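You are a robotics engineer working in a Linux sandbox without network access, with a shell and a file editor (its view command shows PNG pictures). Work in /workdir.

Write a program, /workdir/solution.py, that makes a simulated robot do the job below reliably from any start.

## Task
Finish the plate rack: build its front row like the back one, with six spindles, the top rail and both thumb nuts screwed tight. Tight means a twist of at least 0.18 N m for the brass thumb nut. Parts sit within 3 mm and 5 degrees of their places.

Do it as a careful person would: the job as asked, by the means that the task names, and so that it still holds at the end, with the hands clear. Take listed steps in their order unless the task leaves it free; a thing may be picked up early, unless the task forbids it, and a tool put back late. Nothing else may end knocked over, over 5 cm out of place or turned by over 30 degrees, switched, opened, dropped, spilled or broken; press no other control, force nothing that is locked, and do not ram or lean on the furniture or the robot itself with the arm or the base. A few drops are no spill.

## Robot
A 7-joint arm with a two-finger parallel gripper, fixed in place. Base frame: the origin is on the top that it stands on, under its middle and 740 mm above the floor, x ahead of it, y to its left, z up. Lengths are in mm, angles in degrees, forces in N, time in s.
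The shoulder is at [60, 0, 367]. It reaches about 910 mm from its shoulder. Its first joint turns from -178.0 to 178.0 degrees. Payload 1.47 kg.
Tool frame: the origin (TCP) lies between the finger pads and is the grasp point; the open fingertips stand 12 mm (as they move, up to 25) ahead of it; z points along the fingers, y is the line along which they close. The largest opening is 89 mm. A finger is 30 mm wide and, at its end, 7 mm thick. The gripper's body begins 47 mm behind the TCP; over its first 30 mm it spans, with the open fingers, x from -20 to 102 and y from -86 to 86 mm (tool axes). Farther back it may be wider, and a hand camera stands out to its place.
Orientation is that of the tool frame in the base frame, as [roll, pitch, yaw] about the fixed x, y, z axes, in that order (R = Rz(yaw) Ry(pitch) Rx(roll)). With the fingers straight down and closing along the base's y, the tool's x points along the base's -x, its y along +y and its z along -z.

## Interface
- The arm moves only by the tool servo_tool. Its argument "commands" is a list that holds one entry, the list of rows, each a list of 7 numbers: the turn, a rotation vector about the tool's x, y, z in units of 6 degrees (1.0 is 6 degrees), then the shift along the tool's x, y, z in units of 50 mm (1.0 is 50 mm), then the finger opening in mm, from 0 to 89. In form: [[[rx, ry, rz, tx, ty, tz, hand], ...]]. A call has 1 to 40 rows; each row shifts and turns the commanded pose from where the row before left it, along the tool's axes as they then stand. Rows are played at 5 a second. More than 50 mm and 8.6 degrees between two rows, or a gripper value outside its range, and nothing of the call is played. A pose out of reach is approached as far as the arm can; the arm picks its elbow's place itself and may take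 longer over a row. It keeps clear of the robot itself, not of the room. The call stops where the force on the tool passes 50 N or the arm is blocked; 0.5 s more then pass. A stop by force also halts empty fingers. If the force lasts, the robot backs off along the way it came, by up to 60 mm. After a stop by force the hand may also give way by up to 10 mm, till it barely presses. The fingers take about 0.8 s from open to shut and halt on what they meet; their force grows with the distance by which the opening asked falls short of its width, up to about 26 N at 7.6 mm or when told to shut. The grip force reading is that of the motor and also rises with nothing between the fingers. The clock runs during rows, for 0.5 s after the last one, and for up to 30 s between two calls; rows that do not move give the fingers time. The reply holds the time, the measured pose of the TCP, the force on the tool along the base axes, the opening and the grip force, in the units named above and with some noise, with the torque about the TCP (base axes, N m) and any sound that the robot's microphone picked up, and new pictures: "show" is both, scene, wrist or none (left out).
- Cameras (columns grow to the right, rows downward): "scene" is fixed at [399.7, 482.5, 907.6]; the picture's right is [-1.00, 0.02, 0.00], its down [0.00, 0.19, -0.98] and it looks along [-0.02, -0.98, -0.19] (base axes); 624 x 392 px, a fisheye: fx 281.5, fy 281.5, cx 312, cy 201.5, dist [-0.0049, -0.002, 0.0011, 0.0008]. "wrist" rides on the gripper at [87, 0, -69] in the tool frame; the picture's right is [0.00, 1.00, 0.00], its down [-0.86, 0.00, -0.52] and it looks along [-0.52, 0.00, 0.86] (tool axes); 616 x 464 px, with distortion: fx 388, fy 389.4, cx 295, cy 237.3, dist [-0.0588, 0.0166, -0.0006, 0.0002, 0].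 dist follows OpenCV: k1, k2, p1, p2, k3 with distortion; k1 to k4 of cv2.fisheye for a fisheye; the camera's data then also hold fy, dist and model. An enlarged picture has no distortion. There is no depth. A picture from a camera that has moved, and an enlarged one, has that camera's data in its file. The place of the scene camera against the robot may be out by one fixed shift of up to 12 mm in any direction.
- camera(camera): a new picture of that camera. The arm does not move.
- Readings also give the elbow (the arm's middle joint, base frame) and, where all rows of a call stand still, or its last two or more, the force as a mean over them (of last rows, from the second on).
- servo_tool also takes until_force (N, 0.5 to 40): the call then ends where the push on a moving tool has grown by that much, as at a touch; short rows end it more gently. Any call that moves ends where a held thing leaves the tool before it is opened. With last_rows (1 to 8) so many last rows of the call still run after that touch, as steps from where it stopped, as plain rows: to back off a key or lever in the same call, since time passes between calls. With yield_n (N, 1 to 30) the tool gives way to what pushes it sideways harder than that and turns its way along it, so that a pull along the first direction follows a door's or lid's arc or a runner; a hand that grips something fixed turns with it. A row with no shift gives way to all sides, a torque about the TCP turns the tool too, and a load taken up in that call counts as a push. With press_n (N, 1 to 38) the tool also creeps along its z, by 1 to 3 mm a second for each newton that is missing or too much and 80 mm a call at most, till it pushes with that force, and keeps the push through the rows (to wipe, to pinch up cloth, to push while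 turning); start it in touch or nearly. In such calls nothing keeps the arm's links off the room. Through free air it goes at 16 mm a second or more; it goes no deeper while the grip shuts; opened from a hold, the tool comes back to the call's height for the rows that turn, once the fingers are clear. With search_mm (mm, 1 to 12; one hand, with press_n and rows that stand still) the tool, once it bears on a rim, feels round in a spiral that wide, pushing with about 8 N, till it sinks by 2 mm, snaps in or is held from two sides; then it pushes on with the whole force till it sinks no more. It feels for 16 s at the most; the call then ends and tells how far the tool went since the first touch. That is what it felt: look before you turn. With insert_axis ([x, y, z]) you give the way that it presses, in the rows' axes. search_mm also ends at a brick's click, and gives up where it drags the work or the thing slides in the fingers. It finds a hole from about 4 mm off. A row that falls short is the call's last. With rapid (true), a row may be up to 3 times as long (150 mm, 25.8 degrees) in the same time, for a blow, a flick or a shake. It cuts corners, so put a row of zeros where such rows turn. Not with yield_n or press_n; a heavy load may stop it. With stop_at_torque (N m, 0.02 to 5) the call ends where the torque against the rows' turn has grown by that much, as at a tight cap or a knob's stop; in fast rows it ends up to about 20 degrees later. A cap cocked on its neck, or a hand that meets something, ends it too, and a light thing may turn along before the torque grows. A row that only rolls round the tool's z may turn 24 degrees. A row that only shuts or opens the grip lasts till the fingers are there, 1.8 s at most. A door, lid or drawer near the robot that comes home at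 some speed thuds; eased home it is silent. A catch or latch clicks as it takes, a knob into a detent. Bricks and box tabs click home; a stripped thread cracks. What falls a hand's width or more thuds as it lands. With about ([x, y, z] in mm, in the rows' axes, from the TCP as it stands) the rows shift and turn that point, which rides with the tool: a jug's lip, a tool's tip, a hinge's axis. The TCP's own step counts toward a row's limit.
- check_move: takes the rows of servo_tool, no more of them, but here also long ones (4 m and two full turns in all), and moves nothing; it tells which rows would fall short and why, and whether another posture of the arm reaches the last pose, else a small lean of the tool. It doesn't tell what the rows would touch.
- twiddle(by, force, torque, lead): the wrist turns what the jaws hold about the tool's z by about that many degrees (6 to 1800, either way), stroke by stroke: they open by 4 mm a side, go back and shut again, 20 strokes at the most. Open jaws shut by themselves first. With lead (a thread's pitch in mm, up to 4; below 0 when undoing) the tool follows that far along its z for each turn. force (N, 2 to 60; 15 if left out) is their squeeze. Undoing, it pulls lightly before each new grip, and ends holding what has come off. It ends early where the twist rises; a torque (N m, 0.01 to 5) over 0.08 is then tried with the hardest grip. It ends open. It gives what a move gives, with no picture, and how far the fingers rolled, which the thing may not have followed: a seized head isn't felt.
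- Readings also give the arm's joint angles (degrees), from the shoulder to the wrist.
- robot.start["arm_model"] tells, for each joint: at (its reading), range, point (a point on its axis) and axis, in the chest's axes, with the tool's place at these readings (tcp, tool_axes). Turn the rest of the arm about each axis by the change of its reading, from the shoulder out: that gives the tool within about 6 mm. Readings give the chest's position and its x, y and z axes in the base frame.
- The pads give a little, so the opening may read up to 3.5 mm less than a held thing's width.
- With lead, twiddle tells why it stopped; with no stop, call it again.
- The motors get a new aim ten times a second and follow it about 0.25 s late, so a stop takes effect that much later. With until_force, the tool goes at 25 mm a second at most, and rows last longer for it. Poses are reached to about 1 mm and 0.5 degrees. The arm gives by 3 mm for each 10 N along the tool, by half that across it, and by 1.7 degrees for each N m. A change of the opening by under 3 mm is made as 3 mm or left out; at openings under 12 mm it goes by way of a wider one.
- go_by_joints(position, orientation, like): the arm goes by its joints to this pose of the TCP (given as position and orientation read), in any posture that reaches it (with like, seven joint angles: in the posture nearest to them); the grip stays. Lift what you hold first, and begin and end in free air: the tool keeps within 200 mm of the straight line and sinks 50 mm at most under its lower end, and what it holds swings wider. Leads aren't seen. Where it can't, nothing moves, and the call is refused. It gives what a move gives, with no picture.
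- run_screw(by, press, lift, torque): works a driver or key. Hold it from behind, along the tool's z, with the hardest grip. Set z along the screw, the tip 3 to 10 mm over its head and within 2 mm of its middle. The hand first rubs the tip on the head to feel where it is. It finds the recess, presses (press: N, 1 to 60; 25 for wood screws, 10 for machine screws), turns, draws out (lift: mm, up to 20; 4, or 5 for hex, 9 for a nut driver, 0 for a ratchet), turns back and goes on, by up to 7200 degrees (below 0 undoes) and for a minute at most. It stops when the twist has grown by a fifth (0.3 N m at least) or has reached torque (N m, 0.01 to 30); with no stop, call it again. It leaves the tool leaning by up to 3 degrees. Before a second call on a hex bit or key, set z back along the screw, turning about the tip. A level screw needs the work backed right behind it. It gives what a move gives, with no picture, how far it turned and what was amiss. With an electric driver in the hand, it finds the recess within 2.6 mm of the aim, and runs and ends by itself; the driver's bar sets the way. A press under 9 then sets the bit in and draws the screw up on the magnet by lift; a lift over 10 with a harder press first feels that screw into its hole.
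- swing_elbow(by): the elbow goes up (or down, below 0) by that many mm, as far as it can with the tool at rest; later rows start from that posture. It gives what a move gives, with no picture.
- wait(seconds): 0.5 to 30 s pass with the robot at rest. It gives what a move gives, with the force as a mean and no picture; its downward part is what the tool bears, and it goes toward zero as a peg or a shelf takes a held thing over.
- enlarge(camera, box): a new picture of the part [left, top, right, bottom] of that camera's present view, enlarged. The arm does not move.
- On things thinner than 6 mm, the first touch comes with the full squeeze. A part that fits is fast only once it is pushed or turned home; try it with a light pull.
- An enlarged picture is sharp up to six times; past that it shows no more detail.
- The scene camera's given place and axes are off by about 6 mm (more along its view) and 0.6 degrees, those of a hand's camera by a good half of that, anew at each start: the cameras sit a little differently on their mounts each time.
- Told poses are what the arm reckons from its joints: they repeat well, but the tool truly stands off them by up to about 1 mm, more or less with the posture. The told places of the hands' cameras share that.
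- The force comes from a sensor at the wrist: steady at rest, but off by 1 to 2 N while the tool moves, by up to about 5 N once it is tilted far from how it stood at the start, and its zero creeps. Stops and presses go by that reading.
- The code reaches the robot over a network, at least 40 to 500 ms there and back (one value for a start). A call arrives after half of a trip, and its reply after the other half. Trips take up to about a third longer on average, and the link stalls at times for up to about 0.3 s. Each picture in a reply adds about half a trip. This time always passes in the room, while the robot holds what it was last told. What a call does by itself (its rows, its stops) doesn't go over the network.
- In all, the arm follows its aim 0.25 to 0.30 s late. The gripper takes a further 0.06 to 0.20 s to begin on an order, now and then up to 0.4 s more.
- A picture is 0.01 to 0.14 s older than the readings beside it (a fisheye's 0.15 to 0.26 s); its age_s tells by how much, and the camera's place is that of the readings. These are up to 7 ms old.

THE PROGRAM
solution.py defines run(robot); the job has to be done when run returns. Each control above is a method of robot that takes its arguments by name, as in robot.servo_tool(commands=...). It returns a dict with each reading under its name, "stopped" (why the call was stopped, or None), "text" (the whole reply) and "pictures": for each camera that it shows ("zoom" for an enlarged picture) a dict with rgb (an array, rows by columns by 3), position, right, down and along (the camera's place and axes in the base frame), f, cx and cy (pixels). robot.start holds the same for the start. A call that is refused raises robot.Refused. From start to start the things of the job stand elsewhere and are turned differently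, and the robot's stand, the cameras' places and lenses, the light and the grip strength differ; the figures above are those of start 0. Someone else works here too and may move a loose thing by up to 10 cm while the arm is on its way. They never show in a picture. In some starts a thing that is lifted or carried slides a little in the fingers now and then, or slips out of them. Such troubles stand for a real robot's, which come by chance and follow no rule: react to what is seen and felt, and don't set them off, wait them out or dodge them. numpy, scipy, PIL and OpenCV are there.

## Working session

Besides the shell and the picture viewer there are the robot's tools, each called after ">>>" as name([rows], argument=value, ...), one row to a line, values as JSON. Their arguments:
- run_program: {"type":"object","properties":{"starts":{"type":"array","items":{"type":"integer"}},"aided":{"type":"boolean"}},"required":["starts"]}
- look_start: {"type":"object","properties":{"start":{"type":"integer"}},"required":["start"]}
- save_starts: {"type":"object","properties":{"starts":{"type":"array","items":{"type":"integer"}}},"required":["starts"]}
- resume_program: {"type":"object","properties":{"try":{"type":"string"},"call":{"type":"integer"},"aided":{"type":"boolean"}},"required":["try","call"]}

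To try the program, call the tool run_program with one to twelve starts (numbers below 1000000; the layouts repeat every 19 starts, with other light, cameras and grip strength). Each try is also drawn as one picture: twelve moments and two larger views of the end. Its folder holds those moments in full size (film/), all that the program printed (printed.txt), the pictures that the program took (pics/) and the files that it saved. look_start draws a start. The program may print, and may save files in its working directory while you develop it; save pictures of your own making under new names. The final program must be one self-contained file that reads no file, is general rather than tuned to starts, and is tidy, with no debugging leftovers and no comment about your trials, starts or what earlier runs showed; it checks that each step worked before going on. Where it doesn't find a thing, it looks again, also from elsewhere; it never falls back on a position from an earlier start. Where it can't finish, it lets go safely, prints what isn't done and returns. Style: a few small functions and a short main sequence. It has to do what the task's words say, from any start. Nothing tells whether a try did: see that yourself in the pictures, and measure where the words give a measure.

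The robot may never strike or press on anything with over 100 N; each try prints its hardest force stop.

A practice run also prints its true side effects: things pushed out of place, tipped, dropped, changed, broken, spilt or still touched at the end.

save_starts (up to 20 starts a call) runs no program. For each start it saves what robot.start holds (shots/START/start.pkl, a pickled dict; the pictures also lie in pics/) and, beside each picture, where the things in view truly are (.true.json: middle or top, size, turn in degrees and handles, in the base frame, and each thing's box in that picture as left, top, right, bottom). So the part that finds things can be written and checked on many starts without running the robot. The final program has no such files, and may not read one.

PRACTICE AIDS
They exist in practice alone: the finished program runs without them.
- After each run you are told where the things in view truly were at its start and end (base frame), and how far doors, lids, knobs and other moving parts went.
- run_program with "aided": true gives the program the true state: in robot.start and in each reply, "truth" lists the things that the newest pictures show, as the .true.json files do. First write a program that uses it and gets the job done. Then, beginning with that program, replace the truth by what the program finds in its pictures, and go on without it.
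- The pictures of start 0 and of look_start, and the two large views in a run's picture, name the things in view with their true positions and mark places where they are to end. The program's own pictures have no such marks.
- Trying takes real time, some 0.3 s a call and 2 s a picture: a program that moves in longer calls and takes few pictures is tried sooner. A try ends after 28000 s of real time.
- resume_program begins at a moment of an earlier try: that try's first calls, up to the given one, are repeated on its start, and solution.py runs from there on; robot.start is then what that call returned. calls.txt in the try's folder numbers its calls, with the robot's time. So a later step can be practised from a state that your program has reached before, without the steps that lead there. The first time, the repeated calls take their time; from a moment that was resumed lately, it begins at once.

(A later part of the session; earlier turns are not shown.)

View /workdir/pics/m.png

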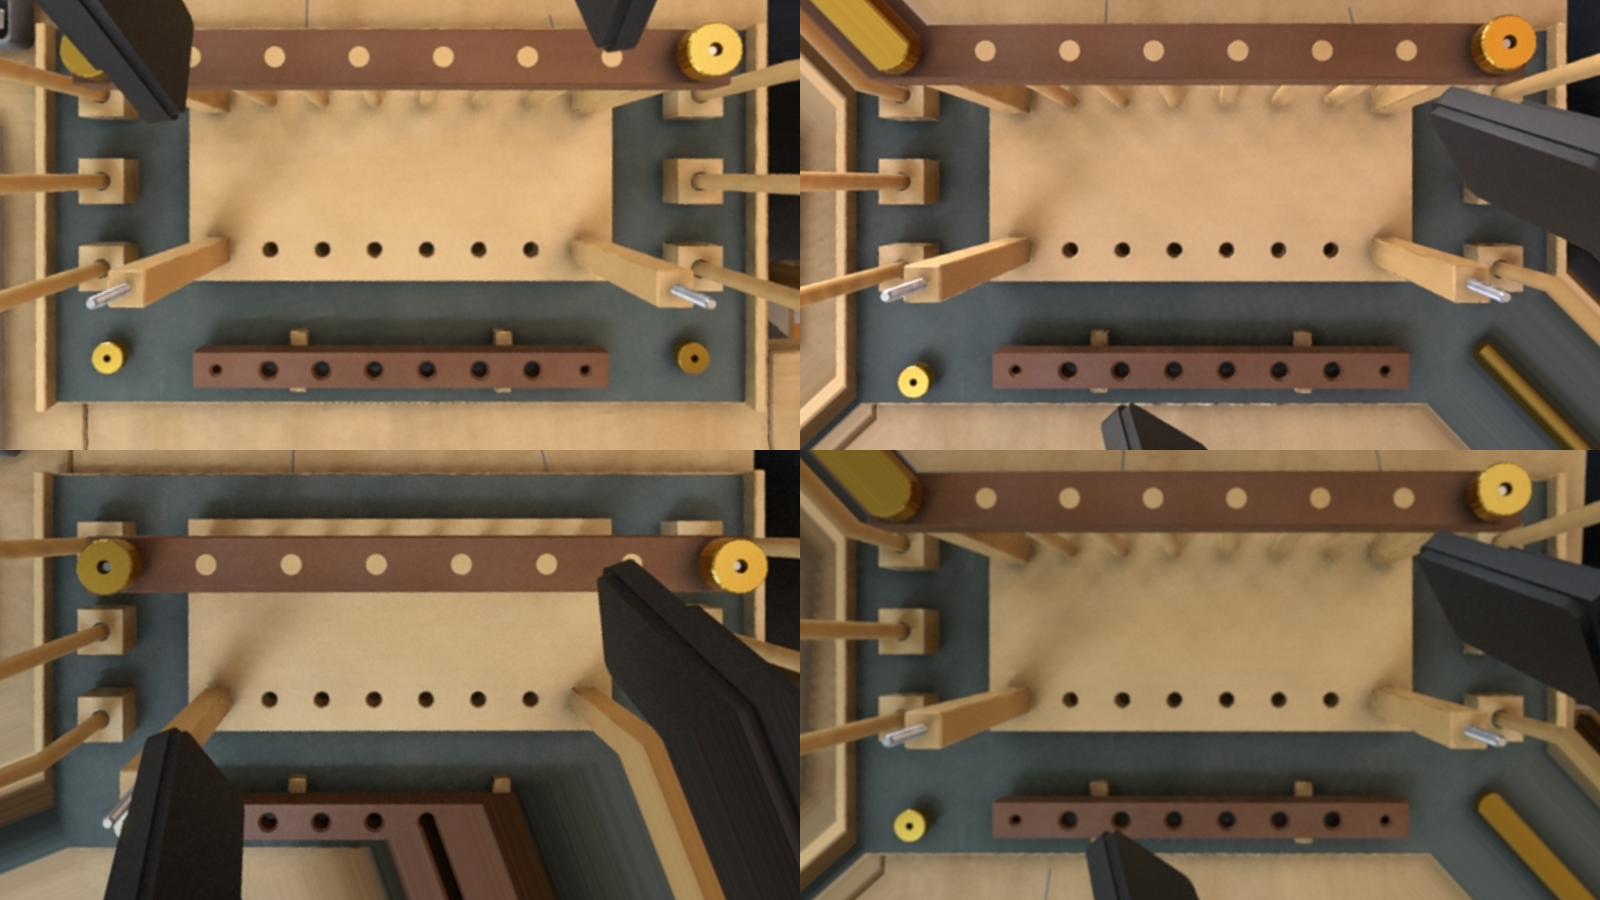

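```bash
cd /workdir; ls; ls src dev runs; cat src/a_head.py
```

```text
dev
pics
runs
shots
solution.py
src
start0
dev:
base.py
cam.py
mont.py
old.py
t1.py
t2.py
t3.py
t4.py
t5.py
vis.py

runs:
002_start1
003_start6
004_start6
005_start6
006_start6
007_start7
008_start5
009_start0
009_start13
009_start8
009_start9
010_start6
011_start6
012_start6

src:
a_head.py
b_vision.py
"""Finish the plate rack: six spindles, the top rail and two thumb nuts.

Everything is found with the hand camera. The rack's holes and dowel ends locate the rack and
calibrate that camera. Each part is measured just before it is taken and again in the fingers
just before it is fitted. Poses are 4 x 4 matrices in the base frame; mm and degrees throughout.
"""
from itertools import product

import cv2
import numpy as np
from scipy import ndimage
from scipy.optimize import least_squares
from scipy.spatial import cKDTree
from scipy.spatial.transform import Rotation

# The kit. The rack's frame has x along the rows, y towards the finished row, z up from the mat.
ROW = np.arange(-105.0, 106.0, 42.0)
FRONT, BACK, POST = -60.0, 60.0, 147.0
BASE_TOP, HOLE_FLOOR, RAIL_TOP, STUD_TIP = 22.0, 4.0, 178.0, 191.0
HOLES = np.array([[x, FRONT, BASE_TOP - 0.5] for x in ROW])
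DOWELS = np.array([[x, BACK, RAIL_TOP] for x in ROW])
SPINDLE_LENGTH, HOLDER_TOP, RAIL_REST = 172.0, 24.0, 28.0
NUT_HEIGHT, NUT_LEAD_IN, THREAD_PITCH, TIGHT_TORQUE = 16.0, 7.0, 1.0, 0.27
CLEAR = 245.0  # height of the TCP at which the empty hand passes over the whole kit

# The robot.
SHOULDER = np.array([60.0, 0.0, 367.0])
UPPER_ARM, FOREARM, FOREARM_KINK, WRIST_OFFSET, HAND_LENGTH = 297.7, 351.2, 12.75, 76.0, 247.0
FINGERTIP = 25.2
CAMERA_TILT = 31.0
UP = np.array([0.0, 0.0, 1.0])


class Trouble(Exception):
    """A step did not work as it should."""


# ---------------------------------------------------------------- geometry

def pose(position=(0, 0, 0), turn=(0, 0, 0)):
    """A pose from a position and a rotation vector."""
    T = np.eye(4)
    T[:3, :3] = Rotation.from_rotvec(np.radians(turn)).as_matrix()
    T[:3, 3] = position
    return T


def upright(position, yaw):
    return pose(position, (0, 0, yaw))


def pointing_down(position, yaw, lean=0.0):
    """A tool pose with its x towards yaw and the fingers swung that way by lean."""
    return upright(position, yaw) @ pose(turn=(180, 0, 0)) @ pose(turn=(0, lean, 0))


def raised(T, height):
    return pose(UP * height) @ T


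def backed(T, distance):
    return T @ pose((0, 0, -distance))


def inverse(T):
    return np.linalg.inv(T)


def apply(T, points):
    return np.asarray(points, float) @ T[:3, :3].T + T[:3, 3]


def turn_of(T):
    return np.degrees(Rotation.from_matrix(T[:3, :3]).as_rotvec())


def heading(vector):
    return np.degrees(np.arctan2(vector[1], vector[0]))


def bearing(point):
    return heading(point - SHOULDER)


def radius(point):
    return np.hypot(*(point - SHOULDER)[:2])


def polar(distance, angle, z):
    return apply(upright((*SHOULDER[:2], z), angle), (distance, 0, 0))


def wrapped(angle):
    return (angle + 180) % 360 - 180


def unit(vector):
    return vector / np.maximum(np.linalg.norm(vector, axis=-1, keepdims=True), 1e-9)
```

```bash
cd /workdir; cat src/b_vision.py; cat dev/base.py; cat dev/old.py; cat dev/mont.py
```

```text
# ---------------------------------------------------------------- pictures

class View:
    """A picture of the hand camera, with the camera's corrected pose."""

    def __init__(self, picture, told, correction):
        self.rgb = picture["rgb"].astype(np.float32)
        self.light = np.log(self.rgb @ np.float32([0.5, 0.4, 0.1]) + 12)
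        self.warmth = np.log((self.rgb[..., 0] + 12) / (self.rgb[..., 2] + 12))
        self.focal = np.array([picture["f"], picture.get("fy", picture["f"])])
        self.centre = np.array([picture["cx"], picture["cy"]])
        self.dist = np.array(picture.get("dist", np.zeros(5)), float)
        self.told = told
        self.pose = told @ correction

    @property
    def eye(self):
        return self.pose[:3, 3]

    def project(self, points):
        local = (np.asarray(points, float) - self.eye) @ self.pose[:3, :3]
        x, y = np.moveaxis(np.clip(local[..., :2] / np.maximum(local[..., 2:], 1e-3), -2, 2), -1, 0)
        k1, k2, p1, p2, k3 = self.dist
        r2 = x * x + y * y
        gain = 1 + r2 * (k1 + r2 * (k2 + r2 * k3))
        bent = np.stack([x * gain + 2 * p1 * x * y + p2 * (r2 + 2 * x * x),
                         y * gain + 2 * p2 * x * y + p1 * (r2 + 2 * y * y)], -1)
        return bent * self.focal + self.centre

    def rays(self, pixels):
        bent = (np.reshape(pixels, (-1, 1, 2)) - self.centre) / self.focal
        flat = cv2.undistortPoints(bent, np.eye(3), self.dist).reshape(-1, 2)
        return np.column_stack([flat, np.ones(len(flat))]) @ self.pose[:3, :3].T

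    def at_height(self, pixels, z):
        rays = self.rays(pixels)
        return self.eye + rays * ((z - self.eye[2]) / np.minimum(rays[:, 2:], -0.01))

    def scale(self, points):
        """Pixels for each mm at these points."""
        return self.focal[0] / np.maximum((points - self.eye) @ self.pose[:3, 2], 1.0)

    def contains(self, pixels, margin=2):
        return np.all((pixels > margin) & (pixels < np.array(self.light.shape[::-1]) - 1 - margin), -1)

    def sample(self, layer, points):
        return read(layer, self.project(points))


def read(layer, pixels):
    """The values of an image at a two-dimensional array of pixels."""
    return cv2.remap(layer, pixels.astype(np.float32), None, cv2.INTER_LINEAR,
                     borderMode=cv2.BORDER_REPLICATE)


def grid(xs, ys, z=0.0):
    x, y = np.meshgrid(xs, ys)
    return np.stack([x, y, np.full(x.shape, float(z))], -1)


def peaks(score, spacing, floor):
    """The indices of the local maxima of an array, best first."""
    found = np.argwhere((score == ndimage.maximum_filter(score, spacing)) & (score > floor))
    return found[np.argsort(-score[tuple(found.T)])]


def stand_out(layer, inside, around):
    """How much higher a layer is under one mask than under another, at each place."""
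    return cv2.filter2D(layer, -1, np.float32(inside / inside.sum() - around / around.sum()))


# ---------------------------------------------------------------- round marks: holes and dowel ends

def blobs(view, sign):
    """Pixels and radii of the dark (sign -1) or light (sign 1) round spots in a picture."""
    sigmas = 2 * 1.3 ** np.arange(8)
    roundness = []
    for sigma in sigmas:
        smooth = cv2.GaussianBlur(-sign * view.light, (0, 0), sigma)
        xx, yy, xy = (cv2.Sobel(smooth, -1, *order) / 4 for order in ((2, 0), (0, 2), (1, 1)))
        roundness.append(sigma ** 2 * ((xx + yy) / 2 - np.hypot((xx - yy) / 2, xy)))
    found = peaks(np.array(roundness), (5, 7, 7), 0.05)[:120]
    return found[:, :0:-1].astype(float), 1.41 * sigmas[found[:, 0]]


def level_rows(view, pixels, radii):
    """The two ends of every level row of six spots that has the spindles' spacing and size."""
    rays = view.rays(pixels)
    drop = np.maximum(-rays[:, 2], 0.05)
    spots, sizes = rays[:, :2] / drop[:, None], radii / view.focal[0] / drop
    a, b = np.triu_indices(len(spots), 1)
    depth = np.ptp(ROW) / np.maximum(np.linalg.norm(spots[a] - spots[b], axis=1), 1e-6)
    between = spots[a, None] + np.linspace(0.2, 0.8, 4)[:, None] * (spots[b] - spots[a])[:, None]
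    misses = cKDTree(spots).query(between)[0] * depth[:, None]
    good = (((misses < 3).sum(1) >= 3) & (depth > 90) & (depth < 900)
            & (abs(sizes[a] * depth - 6.5) < 3.5) & (abs(sizes[b] * depth - 6.5) < 3.5))
    return [[view.eye + d * np.append(spots[k], -1) for k in (i, j)]
            for i, j, d in zip(a[good], b[good], depth[good])]


def spot_rack(view):
    """The likeliest pose of the rack in a picture, and how many of its twelve marks agree."""
    kinds = [(marks, *blobs(view, sign)) for marks, sign in ((HOLES, -1), (DOWELS, 1))]
    kinds = [kind for kind in kinds if len(kind[1]) >= 5]

    def agreement(rack):
        total = 0.0
        for marks, pixels, _ in kinds:
            marks = apply(rack, marks)
            misses = cKDTree(view.at_height(pixels, marks[0, 2])).query(marks)[0]
            total += np.maximum(0, 1 - (misses / 12) ** 2).sum()
        return total

    guesses = [upright((a + b) / 2, heading(b - a) + flip) @ pose(-marks.mean(0))
               for marks, pixels, radii in kinds
               for a, b in level_rows(view, pixels, radii) for flip in (0, 180)]
    return max(((g, agreement(g)) for g in guesses), key=lambda g: g[1], default=(None, 0.0))


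def find_disc(view, near, size, sign, reach):
    """The middle of a level dark or light disc of radius size within reach of a point, or None."""
    step = 0.5
    span = np.arange(-int((reach + 1.6 * size) / step), int((reach + 1.6 * size) / step) + 1) * step
    patch = grid(span, span)
    distance = np.linalg.norm(patch, axis=-1)
    score = stand_out(sign * view.sample(view.light, near + patch), distance < 0.9 * size,
                      (distance > 1.1 * size) & (distance < 1.45 * size))
    middle = near + patch.reshape(-1, 3)[np.argmax(np.where(distance <= reach, score, -9))]
    spokes, radii = circle(1.0, count=40)[0], np.linspace(0.55, 1.45, 37) * size
    terms = np.column_stack([spokes[:, :2], np.ones(len(spokes))])
    for _ in range(2):
        profiles = sign * view.sample(view.light, middle + spokes[:, None] * radii[:, None])
        fall = -ndimage.gaussian_filter1d(profiles, 2, order=1, mode="nearest")
        steepest = np.maximum(fall - 0.6 * fall.max(1, keepdims=True), 1e-9)
        rim, weight = steepest @ radii / steepest.sum(1), np.ones(len(spokes))
        for _ in range(5):
            dx, dy, found_size = np.linalg.lstsq(terms * weight[:, None], rim * weight, rcond=None)[0]
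            error = rim - terms @ (dx, dy, found_size)
            weight = 1 / np.hypot(1, error / 0.25)
        middle = middle + (dx, dy, 0)
    clear = (abs(error) < 0.7) & (profiles[:, :8].mean(1) - profiles[:, -8:].mean(1) > 0.2)
    whole = view.contains(view.project(middle + size * spokes)).all()
    return middle if whole and clear.mean() > 0.8 and abs(found_size / size - 1) < 0.2 else None


def rack_marks(view, rack, reach):
    """Pairs of a mark in the rack's frame and the point where the picture shows it."""
    pairs = [(mark, find_disc(view, apply(rack, mark), size, sign, reach))
             for marks, size, sign in ((HOLES, 6.0, -1), (DOWELS, 5.4, 1)) for mark in marks]
    return [(mark, point) for mark, point in pairs if point is not None]


def calibrate(sightings, rack):
    """The camera's correction and the rack's pose that fit several views best, and the misfit."""
    def unpack(x):
        return pose(x[:3], x[3:6]), rack @ upright(x[6:9], x[9])

    def misfit(x):
        correction, placed = unpack(x)
        errors = [0.03 * x[:6]]
        for view, marks, pixels in sightings:
            view.pose = view.told @ correction
            points = apply(placed, marks)
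            errors.append(((view.project(points) - pixels) / view.scale(points)[:, None]).ravel())
        return np.concatenate(errors)

    best = least_squares(misfit, np.zeros(10), loss="soft_l1", f_scale=0.3)
    return *unpack(best.x), np.median(abs(best.fun[6:]))


# ---------------------------------------------------------------- outlines of the parts
# An outline is a pair of arrays in the part's frame: points, and the directions along it there.

def circle(size, centre=(0, 0, 0), count=24, towards=0.0, arc=360.0):
    angles = np.radians(towards + arc * ((np.arange(count) + 0.5) / count - 0.5))
    spokes = np.column_stack([np.cos(angles), np.sin(angles), np.zeros(count)])
    return centre + size * spokes, np.cross(UP, spokes)


def line(start, end, count):
    return np.linspace(start, end, count), np.tile(unit(np.subtract(end, start, dtype=float)), (count, 1))


def joined(*outlines):
    return tuple(np.concatenate(arrays) for arrays in zip(*outlines))


def flanks(eye, size, low, high, count):
    """The two edges of an upright cylinder as they are seen from eye."""
    side = size * unit(np.cross(UP, eye))
    return joined(*(line(s * side + UP * low, s * side + UP * high, count) for s in (-1, 1)))


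def across(view, poses, outline):
    """The pixels of an outline at each of the poses, and steps of one mm across it there."""
    points, along = (np.einsum("pij,nj->pni", poses[:, :3, :3], array) for array in outline)
    points = points + poses[:, None, :3, 3]
    pixels = view.project(points)
    tangent = unit(view.project(points + 0.1 * along) - pixels)
    return pixels, tangent[..., ::-1] * (1, -1) * view.scale(points)[..., None]


def edge_support(view, poses, outline, width):
    """For each pose, from 0 to 1: how clearly the picture has edges within width of the outline."""
    pixels, steps = across(view, np.array(poses), outline)
    one, other = (read(view.rgb, pixels + side * width * steps) for side in (-1, 1))
    contrast = np.linalg.norm(one - other, axis=-1) / ((one + other).mean(-1) + 40)
    return np.mean(contrast / (contrast + 0.15) * view.contains(pixels), -1)


def nearest_edges(view, T, outline, reach):
    """For each point of an outline: the pixel of the clearest edge nearby, the way across, a weight."""
    (pixels,), (steps,) = across(view, T[None], outline)
    offsets = np.linspace(-1.5 * reach, 1.5 * reach, 61)
    profiles = read(view.rgb, pixels[:, None] + steps[:, None] * offsets[:, None])
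    blur = max(2.0, 0.6 / (np.median(np.linalg.norm(steps, axis=1)) * (offsets[1] - offsets[0])))
    slope = np.linalg.norm(ndimage.gaussian_filter1d(profiles, blur, 1, order=1, mode="nearest"), axis=-1)
    best = np.argmax(slope * np.exp(-0.5 * (offsets / reach) ** 2), 1)[:, None]
    height = np.take_along_axis(slope, best, 1)
    crest = np.maximum(slope - 0.7 * height, 1e-9) * (abs(np.arange(61) - best) <= 2 * blur)
    contrast = 2.5 * blur * height[:, 0] / (2 * profiles.mean((1, 2)) + 40)
    weight = contrast ** 2 / (contrast ** 2 + 0.06 ** 2) * view.contains(pixels)
    found = pixels + steps * (crest @ offsets / crest.sum(1))[:, None]
    return found, steps / np.sum(steps ** 2, 1, keepdims=True), weight


def fit_outline(views, shape, guess, freedom, reach=1.5):
    """The pose near guess at which shape(eye) lies on the pictures' edges, and the share that does.

    freedom tells how far the part may be off along and about each of its own axes."""
    outlines = [shape(apply(inverse(guess), view.eye)) for view in views]
    x = np.zeros(6)

    def placed(x):
        return guess @ pose(*(x * freedom).reshape(2, 3))

    def gaps(x, edges):
        return np.concatenate([np.sum((view.project(apply(placed(x), outline[0])) - found) * way, 1)
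                               for view, outline, (found, way, _) in zip(views, outlines, edges)])

    for within in (reach, 0.6 * reach, 0.4 * reach):
        edges = [nearest_edges(view, placed(x), outline, within) for view, outline in zip(views, outlines)]
        weight = np.concatenate([edge[2] for edge in edges])
        for _ in range(4):
            gap = gaps(x, edges)
            slopes = np.column_stack([(gaps(x + d, edges) - gap) / 0.01 for d in 0.01 * np.eye(6)])
            trust = weight / (1 + (gap / (0.3 * within)) ** 2) / 0.4 ** 2
            x = x - np.linalg.solve(slopes.T * trust @ slopes + np.eye(6), slopes.T * trust @ gap + x)
    seen = sum(view.contains(view.project(apply(placed(x), o[0]))).sum() for view, o in zip(views, outlines))
    return placed(x), np.sum(weight * (abs(gaps(x, edges)) < 0.3 * reach)) / max(seen, 20)


import numpy as np, cv2, pickle
from scipy.spatial.transform import Rotation as Rot
np.set_printoptions(precision=2,suppress=True,linewidth=170)
UP=np.array([0,0,1.0])
def rot_of(r): return Rot.from_euler('xyz', r['orientation'], degrees=True).as_matrix()
def wrap(a): return (a+180)%360-180
def rz(a): return Rot.from_euler('z',a,degrees=True).as_matrix()
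def down(yaw, lean=0.0):
    return rz(yaw)@np.diag([1.,-1,-1]) @ Rot.from_euler('y',lean,degrees=True).as_matrix()
def azim(p): return np.degrees(np.arctan2(p[1],p[0]-60))
def yaw_of(R): return np.degrees(np.arctan2(R[1,1],R[0,1]))+90
def rows_to(p0,R0,p1,R1,hand,step=40,turn=8):
    rv=Rot.from_matrix(R0.T@R1).as_rotvec()
    n=int(max(1,np.ceil(np.linalg.norm(p1-p0)/step),np.ceil(np.degrees(np.linalg.norm(rv))/turn)))
    rows=[];R=R0
    for i in range(n):
        rows.append([*(np.degrees(rv)/n/6),*(R.T@(p1-p0)/n/50),hand])
        R=R@Rot.from_rotvec(rv/n).as_matrix()
    return [[float(v) for v in r] for r in rows]
def show(r,tag=''):
    extra={k:v for k,v in r.items() if k not in('time_s','position','orientation','ft_force','ft_torque','opening','finger_force','stopped','text','pictures','truth','joint angles','elbow','chest position','chest axes','joints allow a turn about the tool\'s z of','mean force')}
    print(tag,r['time_s'],r['position'],r['orientation'],'F',r['ft_force'],r['ft_torque'],'op',r['opening'],r['finger_force'],(r['stopped'] or '')[:40],{k[:20]:str(v)[:200] for k,v in extra.items() if not k.startswith('stopped')} or '')
class Arm:
    def __init__(s,robot):
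        s.robot=robot; s.r=robot.start; s.hand=89; s.shots=[]; s.sync()
    def sync(s): s.cp,s.cR=s.p,s.R
    @property
    def p(s): return np.array(s.r['position'],float)
    @property
    def R(s): return rot_of(s.r)
    def play(s,rows,**k):
        s.r=s.robot.servo_tool(commands=[rows],**k); return s.r
    def path(s,poses,step=40,tag='go',**k):
        rows=[]
        for p,R in poses:
            p=np.array(p,float); rows+=rows_to(s.cp,s.cR,p,R,s.hand,step); s.cp,s.cR=p,R
        for i in range(0,len(rows),40):
            s.play(rows[i:i+40],**k)
            if s.r['stopped']: break
        show(s.r,f'{tag} {np.round(s.cp,1)}')
        if s.r['stopped'] or 'press_n' in k or 'yield_n' in k or np.linalg.norm(s.p-s.cp)>5: s.sync()
        return s.r
    def go(s,p,R=None,step=40,**k): return s.path([(p,s.cR if R is None else R)],step,**k)
    def swing(s,p,yaw,lean=0):
        p=np.array(p,float); t0,t1=azim(s.cp),azim(p); y0=yaw_of(s.cR)
        j=s.r['joint angles'][6]; j0=j+wrap(t0-y0-j); j1=wrap(t1-yaw)
        L0=Rot.from_matrix(down(y0).T@s.cR).as_rotvec(); L1=np.array([0,np.radians(lean),0])
        r0,r1=np.hypot(s.cp[0]-60,s.cp[1]),np.hypot(p[0]-60,p[1])
        dy=(t1-t0)-(j1-j0)
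        n=int(max(1,abs(dy)/7.5,np.hypot(np.hypot(r1-r0,p[2]-s.cp[2]),np.radians(t1-t0)*max(r0,r1))/39)+1)
        poses=[]
        for f in np.arange(1,n+1)/n:
            t=np.radians(t0+f*(t1-t0)); r=r0+f*(r1-r0)
            poses.append(([60+r*np.cos(t),r*np.sin(t),s.cp[2]+f*(p[2]-s.cp[2])],down(y0+f*dy)@Rot.from_rotvec(L0+f*(L1-L0)).as_matrix()))
        s.path(poses,tag='swing'); print('   J',s.r['joint angles'])
    def still(s,n=2,tag='still',**k):
        s.play([[0,0,0,0,0,0,s.hand]]*n,**k); show(s.r,tag)
        if 'press_n' in k: s.sync()
        return s.r
    def grip(s,w): s.hand=w; return s.still(1,f'grip {w}')
    def snap(s,box=None,cam='wrist'):
        r=s.robot.camera(camera=cam) if box is None else s.robot.enlarge(camera=cam,box=box)
        pic=list(r['pictures'].values())[0]
        s.shots.append(dict(pic=pic,r={k:v for k,v in s.r.items() if k!='pictures'},box=box))
        return r
def things(truth,name): return [t for t in truth if t['name']==name]
EYE=np.array([87,0,-69.])
def polar(r,t,z): return np.array([60+r*np.cos(np.radians(t)),r*np.sin(np.radians(t)),z])
def view(a,eye,yaw,lean):
    a.swing(eye-down(yaw,lean)@EYE,yaw,lean); a.still(); a.snap()
# helpers to view early recordings with the new code
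import pickle,sys,glob
import numpy as np
def load(*names):
    g={}
    exec(''.join(open(f'/workdir/src/{n}').read() for n in names),g); return g
def mkview(g,shot,corr=np.eye(4)):
    from scipy.spatial.transform import Rotation as R
    p=shot['pic']; T=np.eye(4); T[:3,:3]=R.from_matrix(np.column_stack([p['right'],p['down'],p['along']])).as_matrix()
    Rt=T[:3,:3]@R.from_euler('xyz',[-31.15,0,90],degrees=True).as_matrix().T
    T[:3,3]=np.array(shot['r']['position'])+Rt@[87,0,-69.2]
    return g['View'](p,T,corr)
import sys
from PIL import Image
out=sys.argv[1]; cols=int(sys.argv[2]); sc=float(sys.argv[3]); fs=sys.argv[4:]
W,H=int(616*sc),int(464*sc)
M=Image.new('RGB',(W*cols,H*((len(fs)+cols-1)//cols)))
for i,f in enumerate(fs):
    im=Image.open(f).convert('RGB'); k=min(W/im.width,H/im.height)
    M.paste(im.resize((int(im.width*k),int(im.height*k)),Image.LANCZOS),((i%cols)*W,(i//cols)*H))
M.save(out)
```

```bash
cd /workdir; cat dev/t5.py; cat solution.py; ls runs/009_start0 runs/009_start0/pics runs/005_start6/pics runs/010_start6/pics; python dev/mont.py pics/m.png 3 0.9 $(ls runs/009_start0/pics/*wrist.png | head -9)
```

```text
import sys; sys.path.insert(0,'dev')
from old import *
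g=load('a_head.py','b_vision.py'); globals().update({k:v for k,v in g.items() if not k.startswith('__')})
np.set_printoptions(precision=2,suppress=True,linewidth=170)
out=[]
for f in sorted(glob.glob('runs/009*/shots.pkl')):
    D=pickle.load(open(f,'rb')); rk=[t for t in D['truth'] if t['name']=='plate rack'][0]
    S=[]
    for s in D['shots'][1:]:
        v=mkview(g,s); rack,n=spot_rack(v); pr=rack_marks(v,rack,8)
        S.append((v,np.array([m for m,p in pr]),v.project([p for m,p in pr])))
    for sel in ([0,1,2,3,4,5,6,7],[0,1,6,7],[0,2,5],[1,2,5,6]):
        C,rack,mis=calibrate([S[i] for i in sel],rack)
        print(sel,C[:3,3],turn_of(C),rack[:3,3]-[*rk['centre'][:2],rk['foot_top_z'][0]],turn_of(rack)[2].round(2),round(mis,3))
    C,rack,mis=calibrate(S,rack); pickle.dump((C,rack),open(f.replace('shots','cal'),'wb'))
    v=S[0][0]
    out.append(v.sample(v.rgb,apply(rack,grid(np.arange(-320,320,.8),np.arange(140,-220,-.8),24))))
cv2.imwrite('pics/m.png',np.vstack([np.hstack(out[:2]),np.hstack(out[2:])])[...,::-1])
import numpy as np, cv2, pickle
from scipy.spatial.transform import Rotation as Rot
np.set_printoptions(precision=2,suppress=True,linewidth=170)
UP=np.array([0,0,1.0])
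def rot_of(r): return Rot.from_euler('xyz', r['orientation'], degrees=True).as_matrix()
def wrap(a): return (a+180)%360-180
def rz(a): return Rot.from_euler('z',a,degrees=True).as_matrix()
def down(yaw, lean=0.0):
    return rz(yaw)@np.diag([1.,-1,-1]) @ Rot.from_euler('y',lean,degrees=True).as_matrix()
def azim(p): return np.degrees(np.arctan2(p[1],p[0]-60))
def yaw_of(R): return np.degrees(np.arctan2(R[1,1],R[0,1]))+90
def rows_to(p0,R0,p1,R1,hand,step=40,turn=8):
    rv=Rot.from_matrix(R0.T@R1).as_rotvec()
    n=int(max(1,np.ceil(np.linalg.norm(p1-p0)/step),np.ceil(np.degrees(np.linalg.norm(rv))/turn)))
    rows=[];R=R0
    for i in range(n):
        rows.append([*(np.degrees(rv)/n/6),*(R.T@(p1-p0)/n/50),hand])
        R=R@Rot.from_rotvec(rv/n).as_matrix()
    return [[float(v) for v in r] for r in rows]
def show(r,tag=''):
    extra={k:v for k,v in r.items() if k not in('time_s','position','orientation','ft_force','ft_torque','opening','finger_force','stopped','text','pictures','truth','joint angles','elbow','chest position','chest axes','joints allow a turn about the tool\'s z of','mean force')}
    print(tag,r['time_s'],r['position'],r['orientation'],'F',r['ft_force'],r['ft_torque'],'op',r['opening'],r['finger_force'],(r['stopped'] or '')[:40],{k[:20]:str(v)[:200] for k,v in extra.items() if not k.startswith('stopped')} or '')
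class Arm:
    def __init__(s,robot):
        s.robot=robot; s.r=robot.start; s.hand=89; s.shots=[]; s.sync()
    def sync(s): s.cp,s.cR=s.p,s.R
    @property
    def p(s): return np.array(s.r['position'],float)
    @property
    def R(s): return rot_of(s.r)
    def play(s,rows,**k):
        s.r=s.robot.servo_tool(commands=[rows],**k); return s.r
    def path(s,poses,step=40,tag='go',**k):
        rows=[]
        for p,R in poses:
            p=np.array(p,float); rows+=rows_to(s.cp,s.cR,p,R,s.hand,step); s.cp,s.cR=p,R
        for i in range(0,len(rows),40):
            s.play(rows[i:i+40],**k)
            if s.r['stopped']: break
        show(s.r,f'{tag} {np.round(s.cp,1)}')
        if s.r['stopped'] or 'press_n' in k or 'yield_n' in k or np.linalg.norm(s.p-s.cp)>5: s.sync()
        return s.r
    def go(s,p,R=None,step=40,**k): return s.path([(p,s.cR if R is None else R)],step,**k)
    def swing(s,p,yaw,lean=0):
        p=np.array(p,float); t0,t1=azim(s.cp),azim(p); y0=yaw_of(s.cR)
        j=s.r['joint angles'][6]; j0=j+wrap(t0-y0-j); j1=wrap(t1-yaw)
        L0=Rot.from_matrix(down(y0).T@s.cR).as_rotvec(); L1=np.array([0,np.radians(lean),0])
        r0,r1=np.hypot(s.cp[0]-60,s.cp[1]),np.hypot(p[0]-60,p[1])
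        dy=(t1-t0)-(j1-j0)
        n=int(max(1,abs(dy)/7.5,np.hypot(np.hypot(r1-r0,p[2]-s.cp[2]),np.radians(t1-t0)*max(r0,r1))/39)+1)
        poses=[]
        for f in np.arange(1,n+1)/n:
            t=np.radians(t0+f*(t1-t0)); r=r0+f*(r1-r0)
            poses.append(([60+r*np.cos(t),r*np.sin(t),s.cp[2]+f*(p[2]-s.cp[2])],down(y0+f*dy)@Rot.from_rotvec(L0+f*(L1-L0)).as_matrix()))
        s.path(poses,tag='swing'); print('   J',s.r['joint angles'])
    def still(s,n=2,tag='still',**k):
        s.play([[0,0,0,0,0,0,s.hand]]*n,**k); show(s.r,tag)
        if 'press_n' in k: s.sync()
        return s.r
    def grip(s,w): s.hand=w; return s.still(1,f'grip {w}')
    def snap(s,box=None,cam='wrist'):
        r=s.robot.camera(camera=cam) if box is None else s.robot.enlarge(camera=cam,box=box)
        pic=list(r['pictures'].values())[0]
        s.shots.append(dict(pic=pic,r={k:v for k,v in s.r.items() if k!='pictures'},box=box))
        return r
def things(truth,name): return [t for t in truth if t['name']==name]
EYE=np.array([87,0,-69.])
def polar(r,t,z): return np.array([60+r*np.cos(np.radians(t)),r*np.sin(np.radians(t)),z])
def view(a,eye,yaw,lean):
    a.swing(eye-down(yaw,lean)@EYE,yaw,lean); a.still(); a.snap()
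def run(robot):
    a=Arm(robot); a.hand=0
    nut=lambda: [(t['centre'],t['yaw'],t['tilt']) for t in a.r.get('truth',[]) if ('spindle' in t['name'] and abs(t['centre'][1]-511)<30) or t['name']=='plate rack']
    S=np.array([291.2,511.3,0])
    for d in ((1.5,0),(0,2),(-2,-2),(3.5,0),(0,-3.5),(3,3)):
        a.go(S+[*d,206],down(0)); a.go(S+[*d,176],step=1,until_force=4,tag=f'hole {d}')
        a.still(press_n=8,search_mm=5,tag='search',show='wrist'); print(nut(),a.r['stopped'])
        a.go(a.cp+UP*22,step=3)
runs/005_start6/pics:
000_scene.json
000_scene.png
000_wrist.json
000_wrist.png
004_wrist.json
004_wrist.png
010_wrist.json
010_wrist.png
014_wrist.json
014_wrist.png
019_wrist.json
019_wrist.png
020_zoom.json
020_zoom.png
024_zoom.json
024_zoom.png
080_wrist.json
080_wrist.png
081_zoom.json
081_zoom.png
085_zoom.json
085_zoom.png
125_wrist.json
125_wrist.png
128_wrist.json
128_wrist.png
134_wrist.json
134_wrist.png
142_wrist.json
142_wrist.png
166_wrist.json
166_wrist.png
167_scene.json
167_scene.png
170_wrist.json
170_wrist.png

runs/009_start0:
cal.pkl
calls.txt
film
film.png
pics
printed.txt
shots.pkl
solution.py

runs/009_start0/pics:
000_scene.json
000_scene.png
000_wrist.json
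000_wrist.png
005_wrist.json
005_wrist.png
008_wrist.json
008_wrist.png
012_wrist.json
012_wrist.png
015_wrist.json
015_wrist.png
019_wrist.json
019_wrist.png
023_wrist.json
023_wrist.png
026_wrist.json
026_wrist.png
030_wrist.json
030_wrist.png
034_wrist.json
034_wrist.png

runs/010_start6/pics:
172_wrist.json
172_wrist.png
188_zoom.json
188_zoom.png
192_wrist.json
192_wrist.png
193_zoom.json
193_zoom.png
194_wrist.json
194_wrist.png
198_wrist.json
198_wrist.png
199_wrist.json
199_wrist.png
204_wrist.json
204_wrist.png
205_wrist.json
205_wrist.png
209_wrist.json
209_wrist.png
210_zoom.json
210_zoom.png
211_wrist.json
211_wrist.png
214_zoom.json
214_zoom.png
217_zoom.json
217_zoom.png
220_zoom.json
220_zoom.png
222_zoom.json
222_zoom.png
```

View /workdir/pics/m.png

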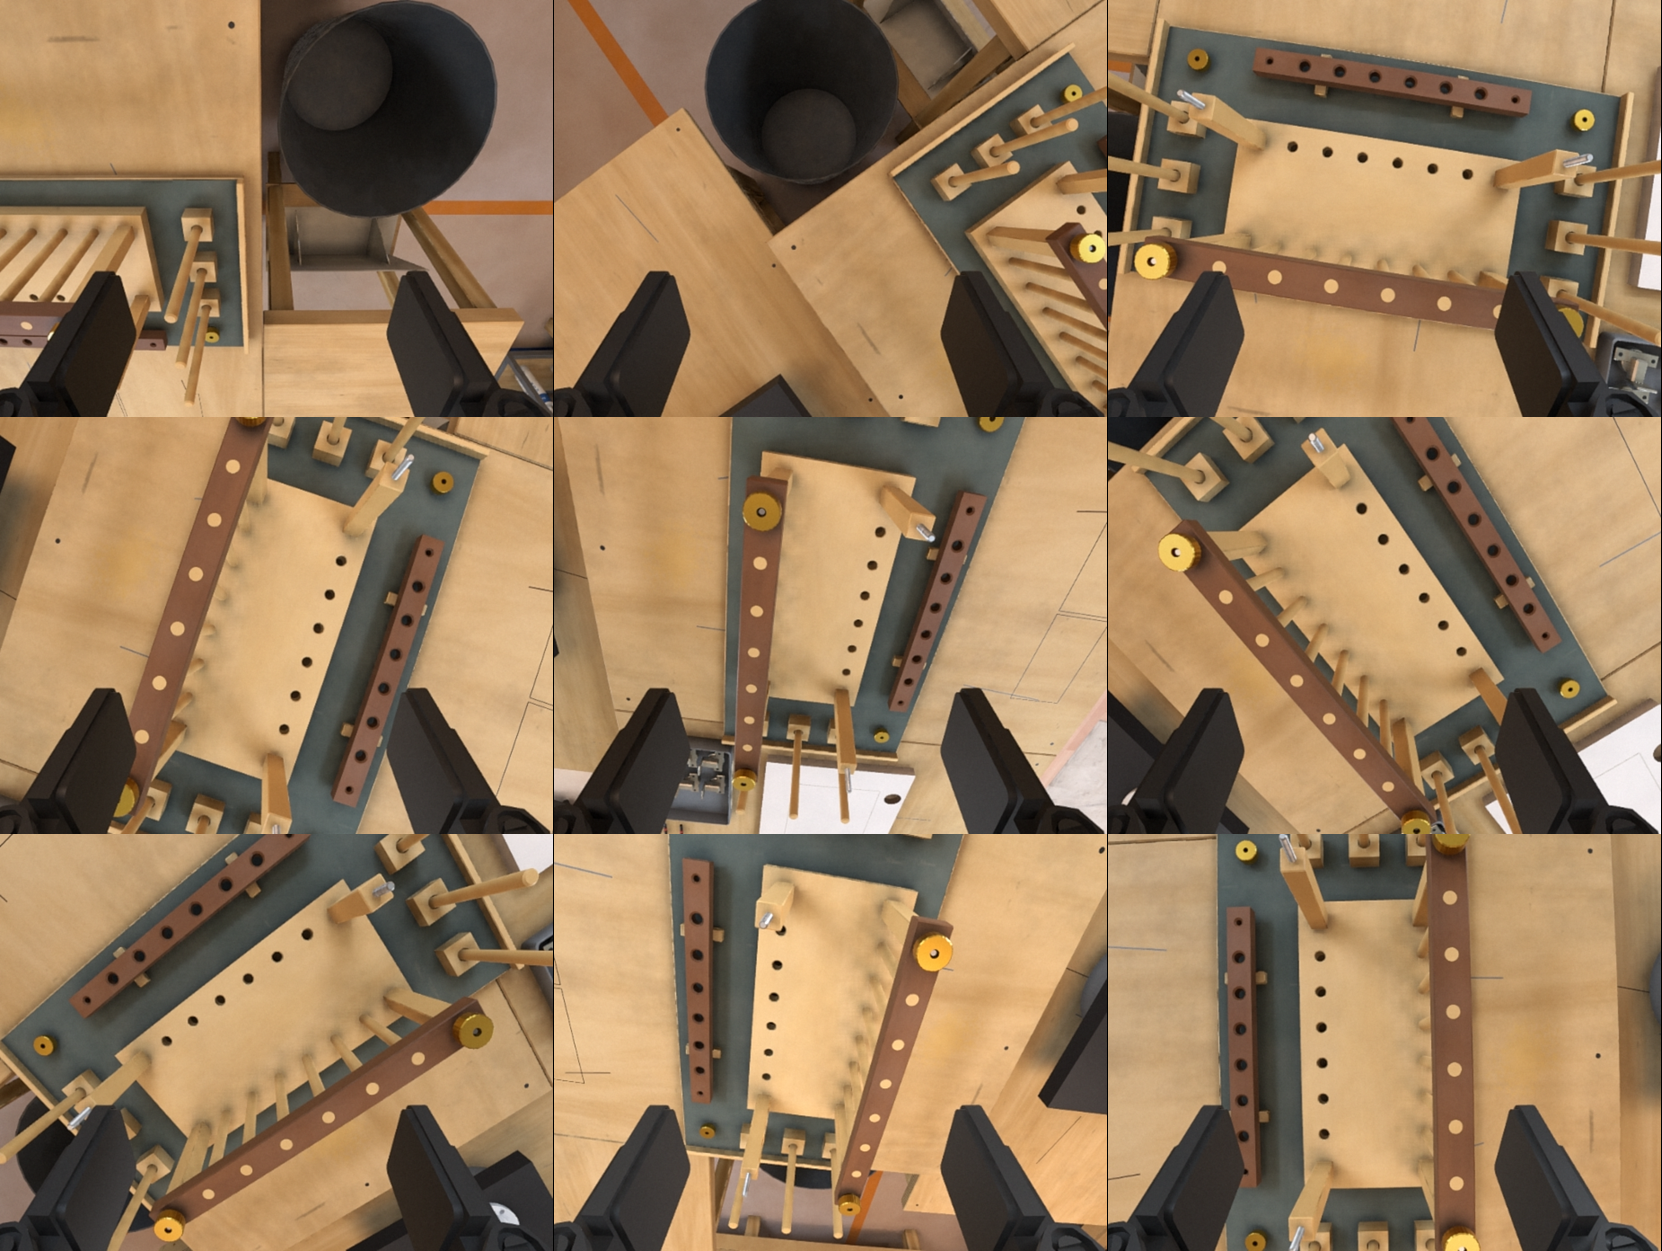

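```bash
cd /workdir; P=runs/005_start6/pics; Q=runs/010_start6/pics; python dev/mont.py pics/m.png 4 0.75 $P/010_wrist.png $P/014_wrist.png $P/019_wrist.png $P/020_zoom.png $P/080_wrist.png $P/081_zoom.png $P/125_wrist.png $P/128_wrist.png $P/134_wrist.png $P/142_wrist.png $Q/172_wrist.png $Q/188_zoom.png $Q/192_wrist.png $Q/193_zoom.png $Q/198_wrist.png $Q/210_zoom.png
```

```text
(no output)
```

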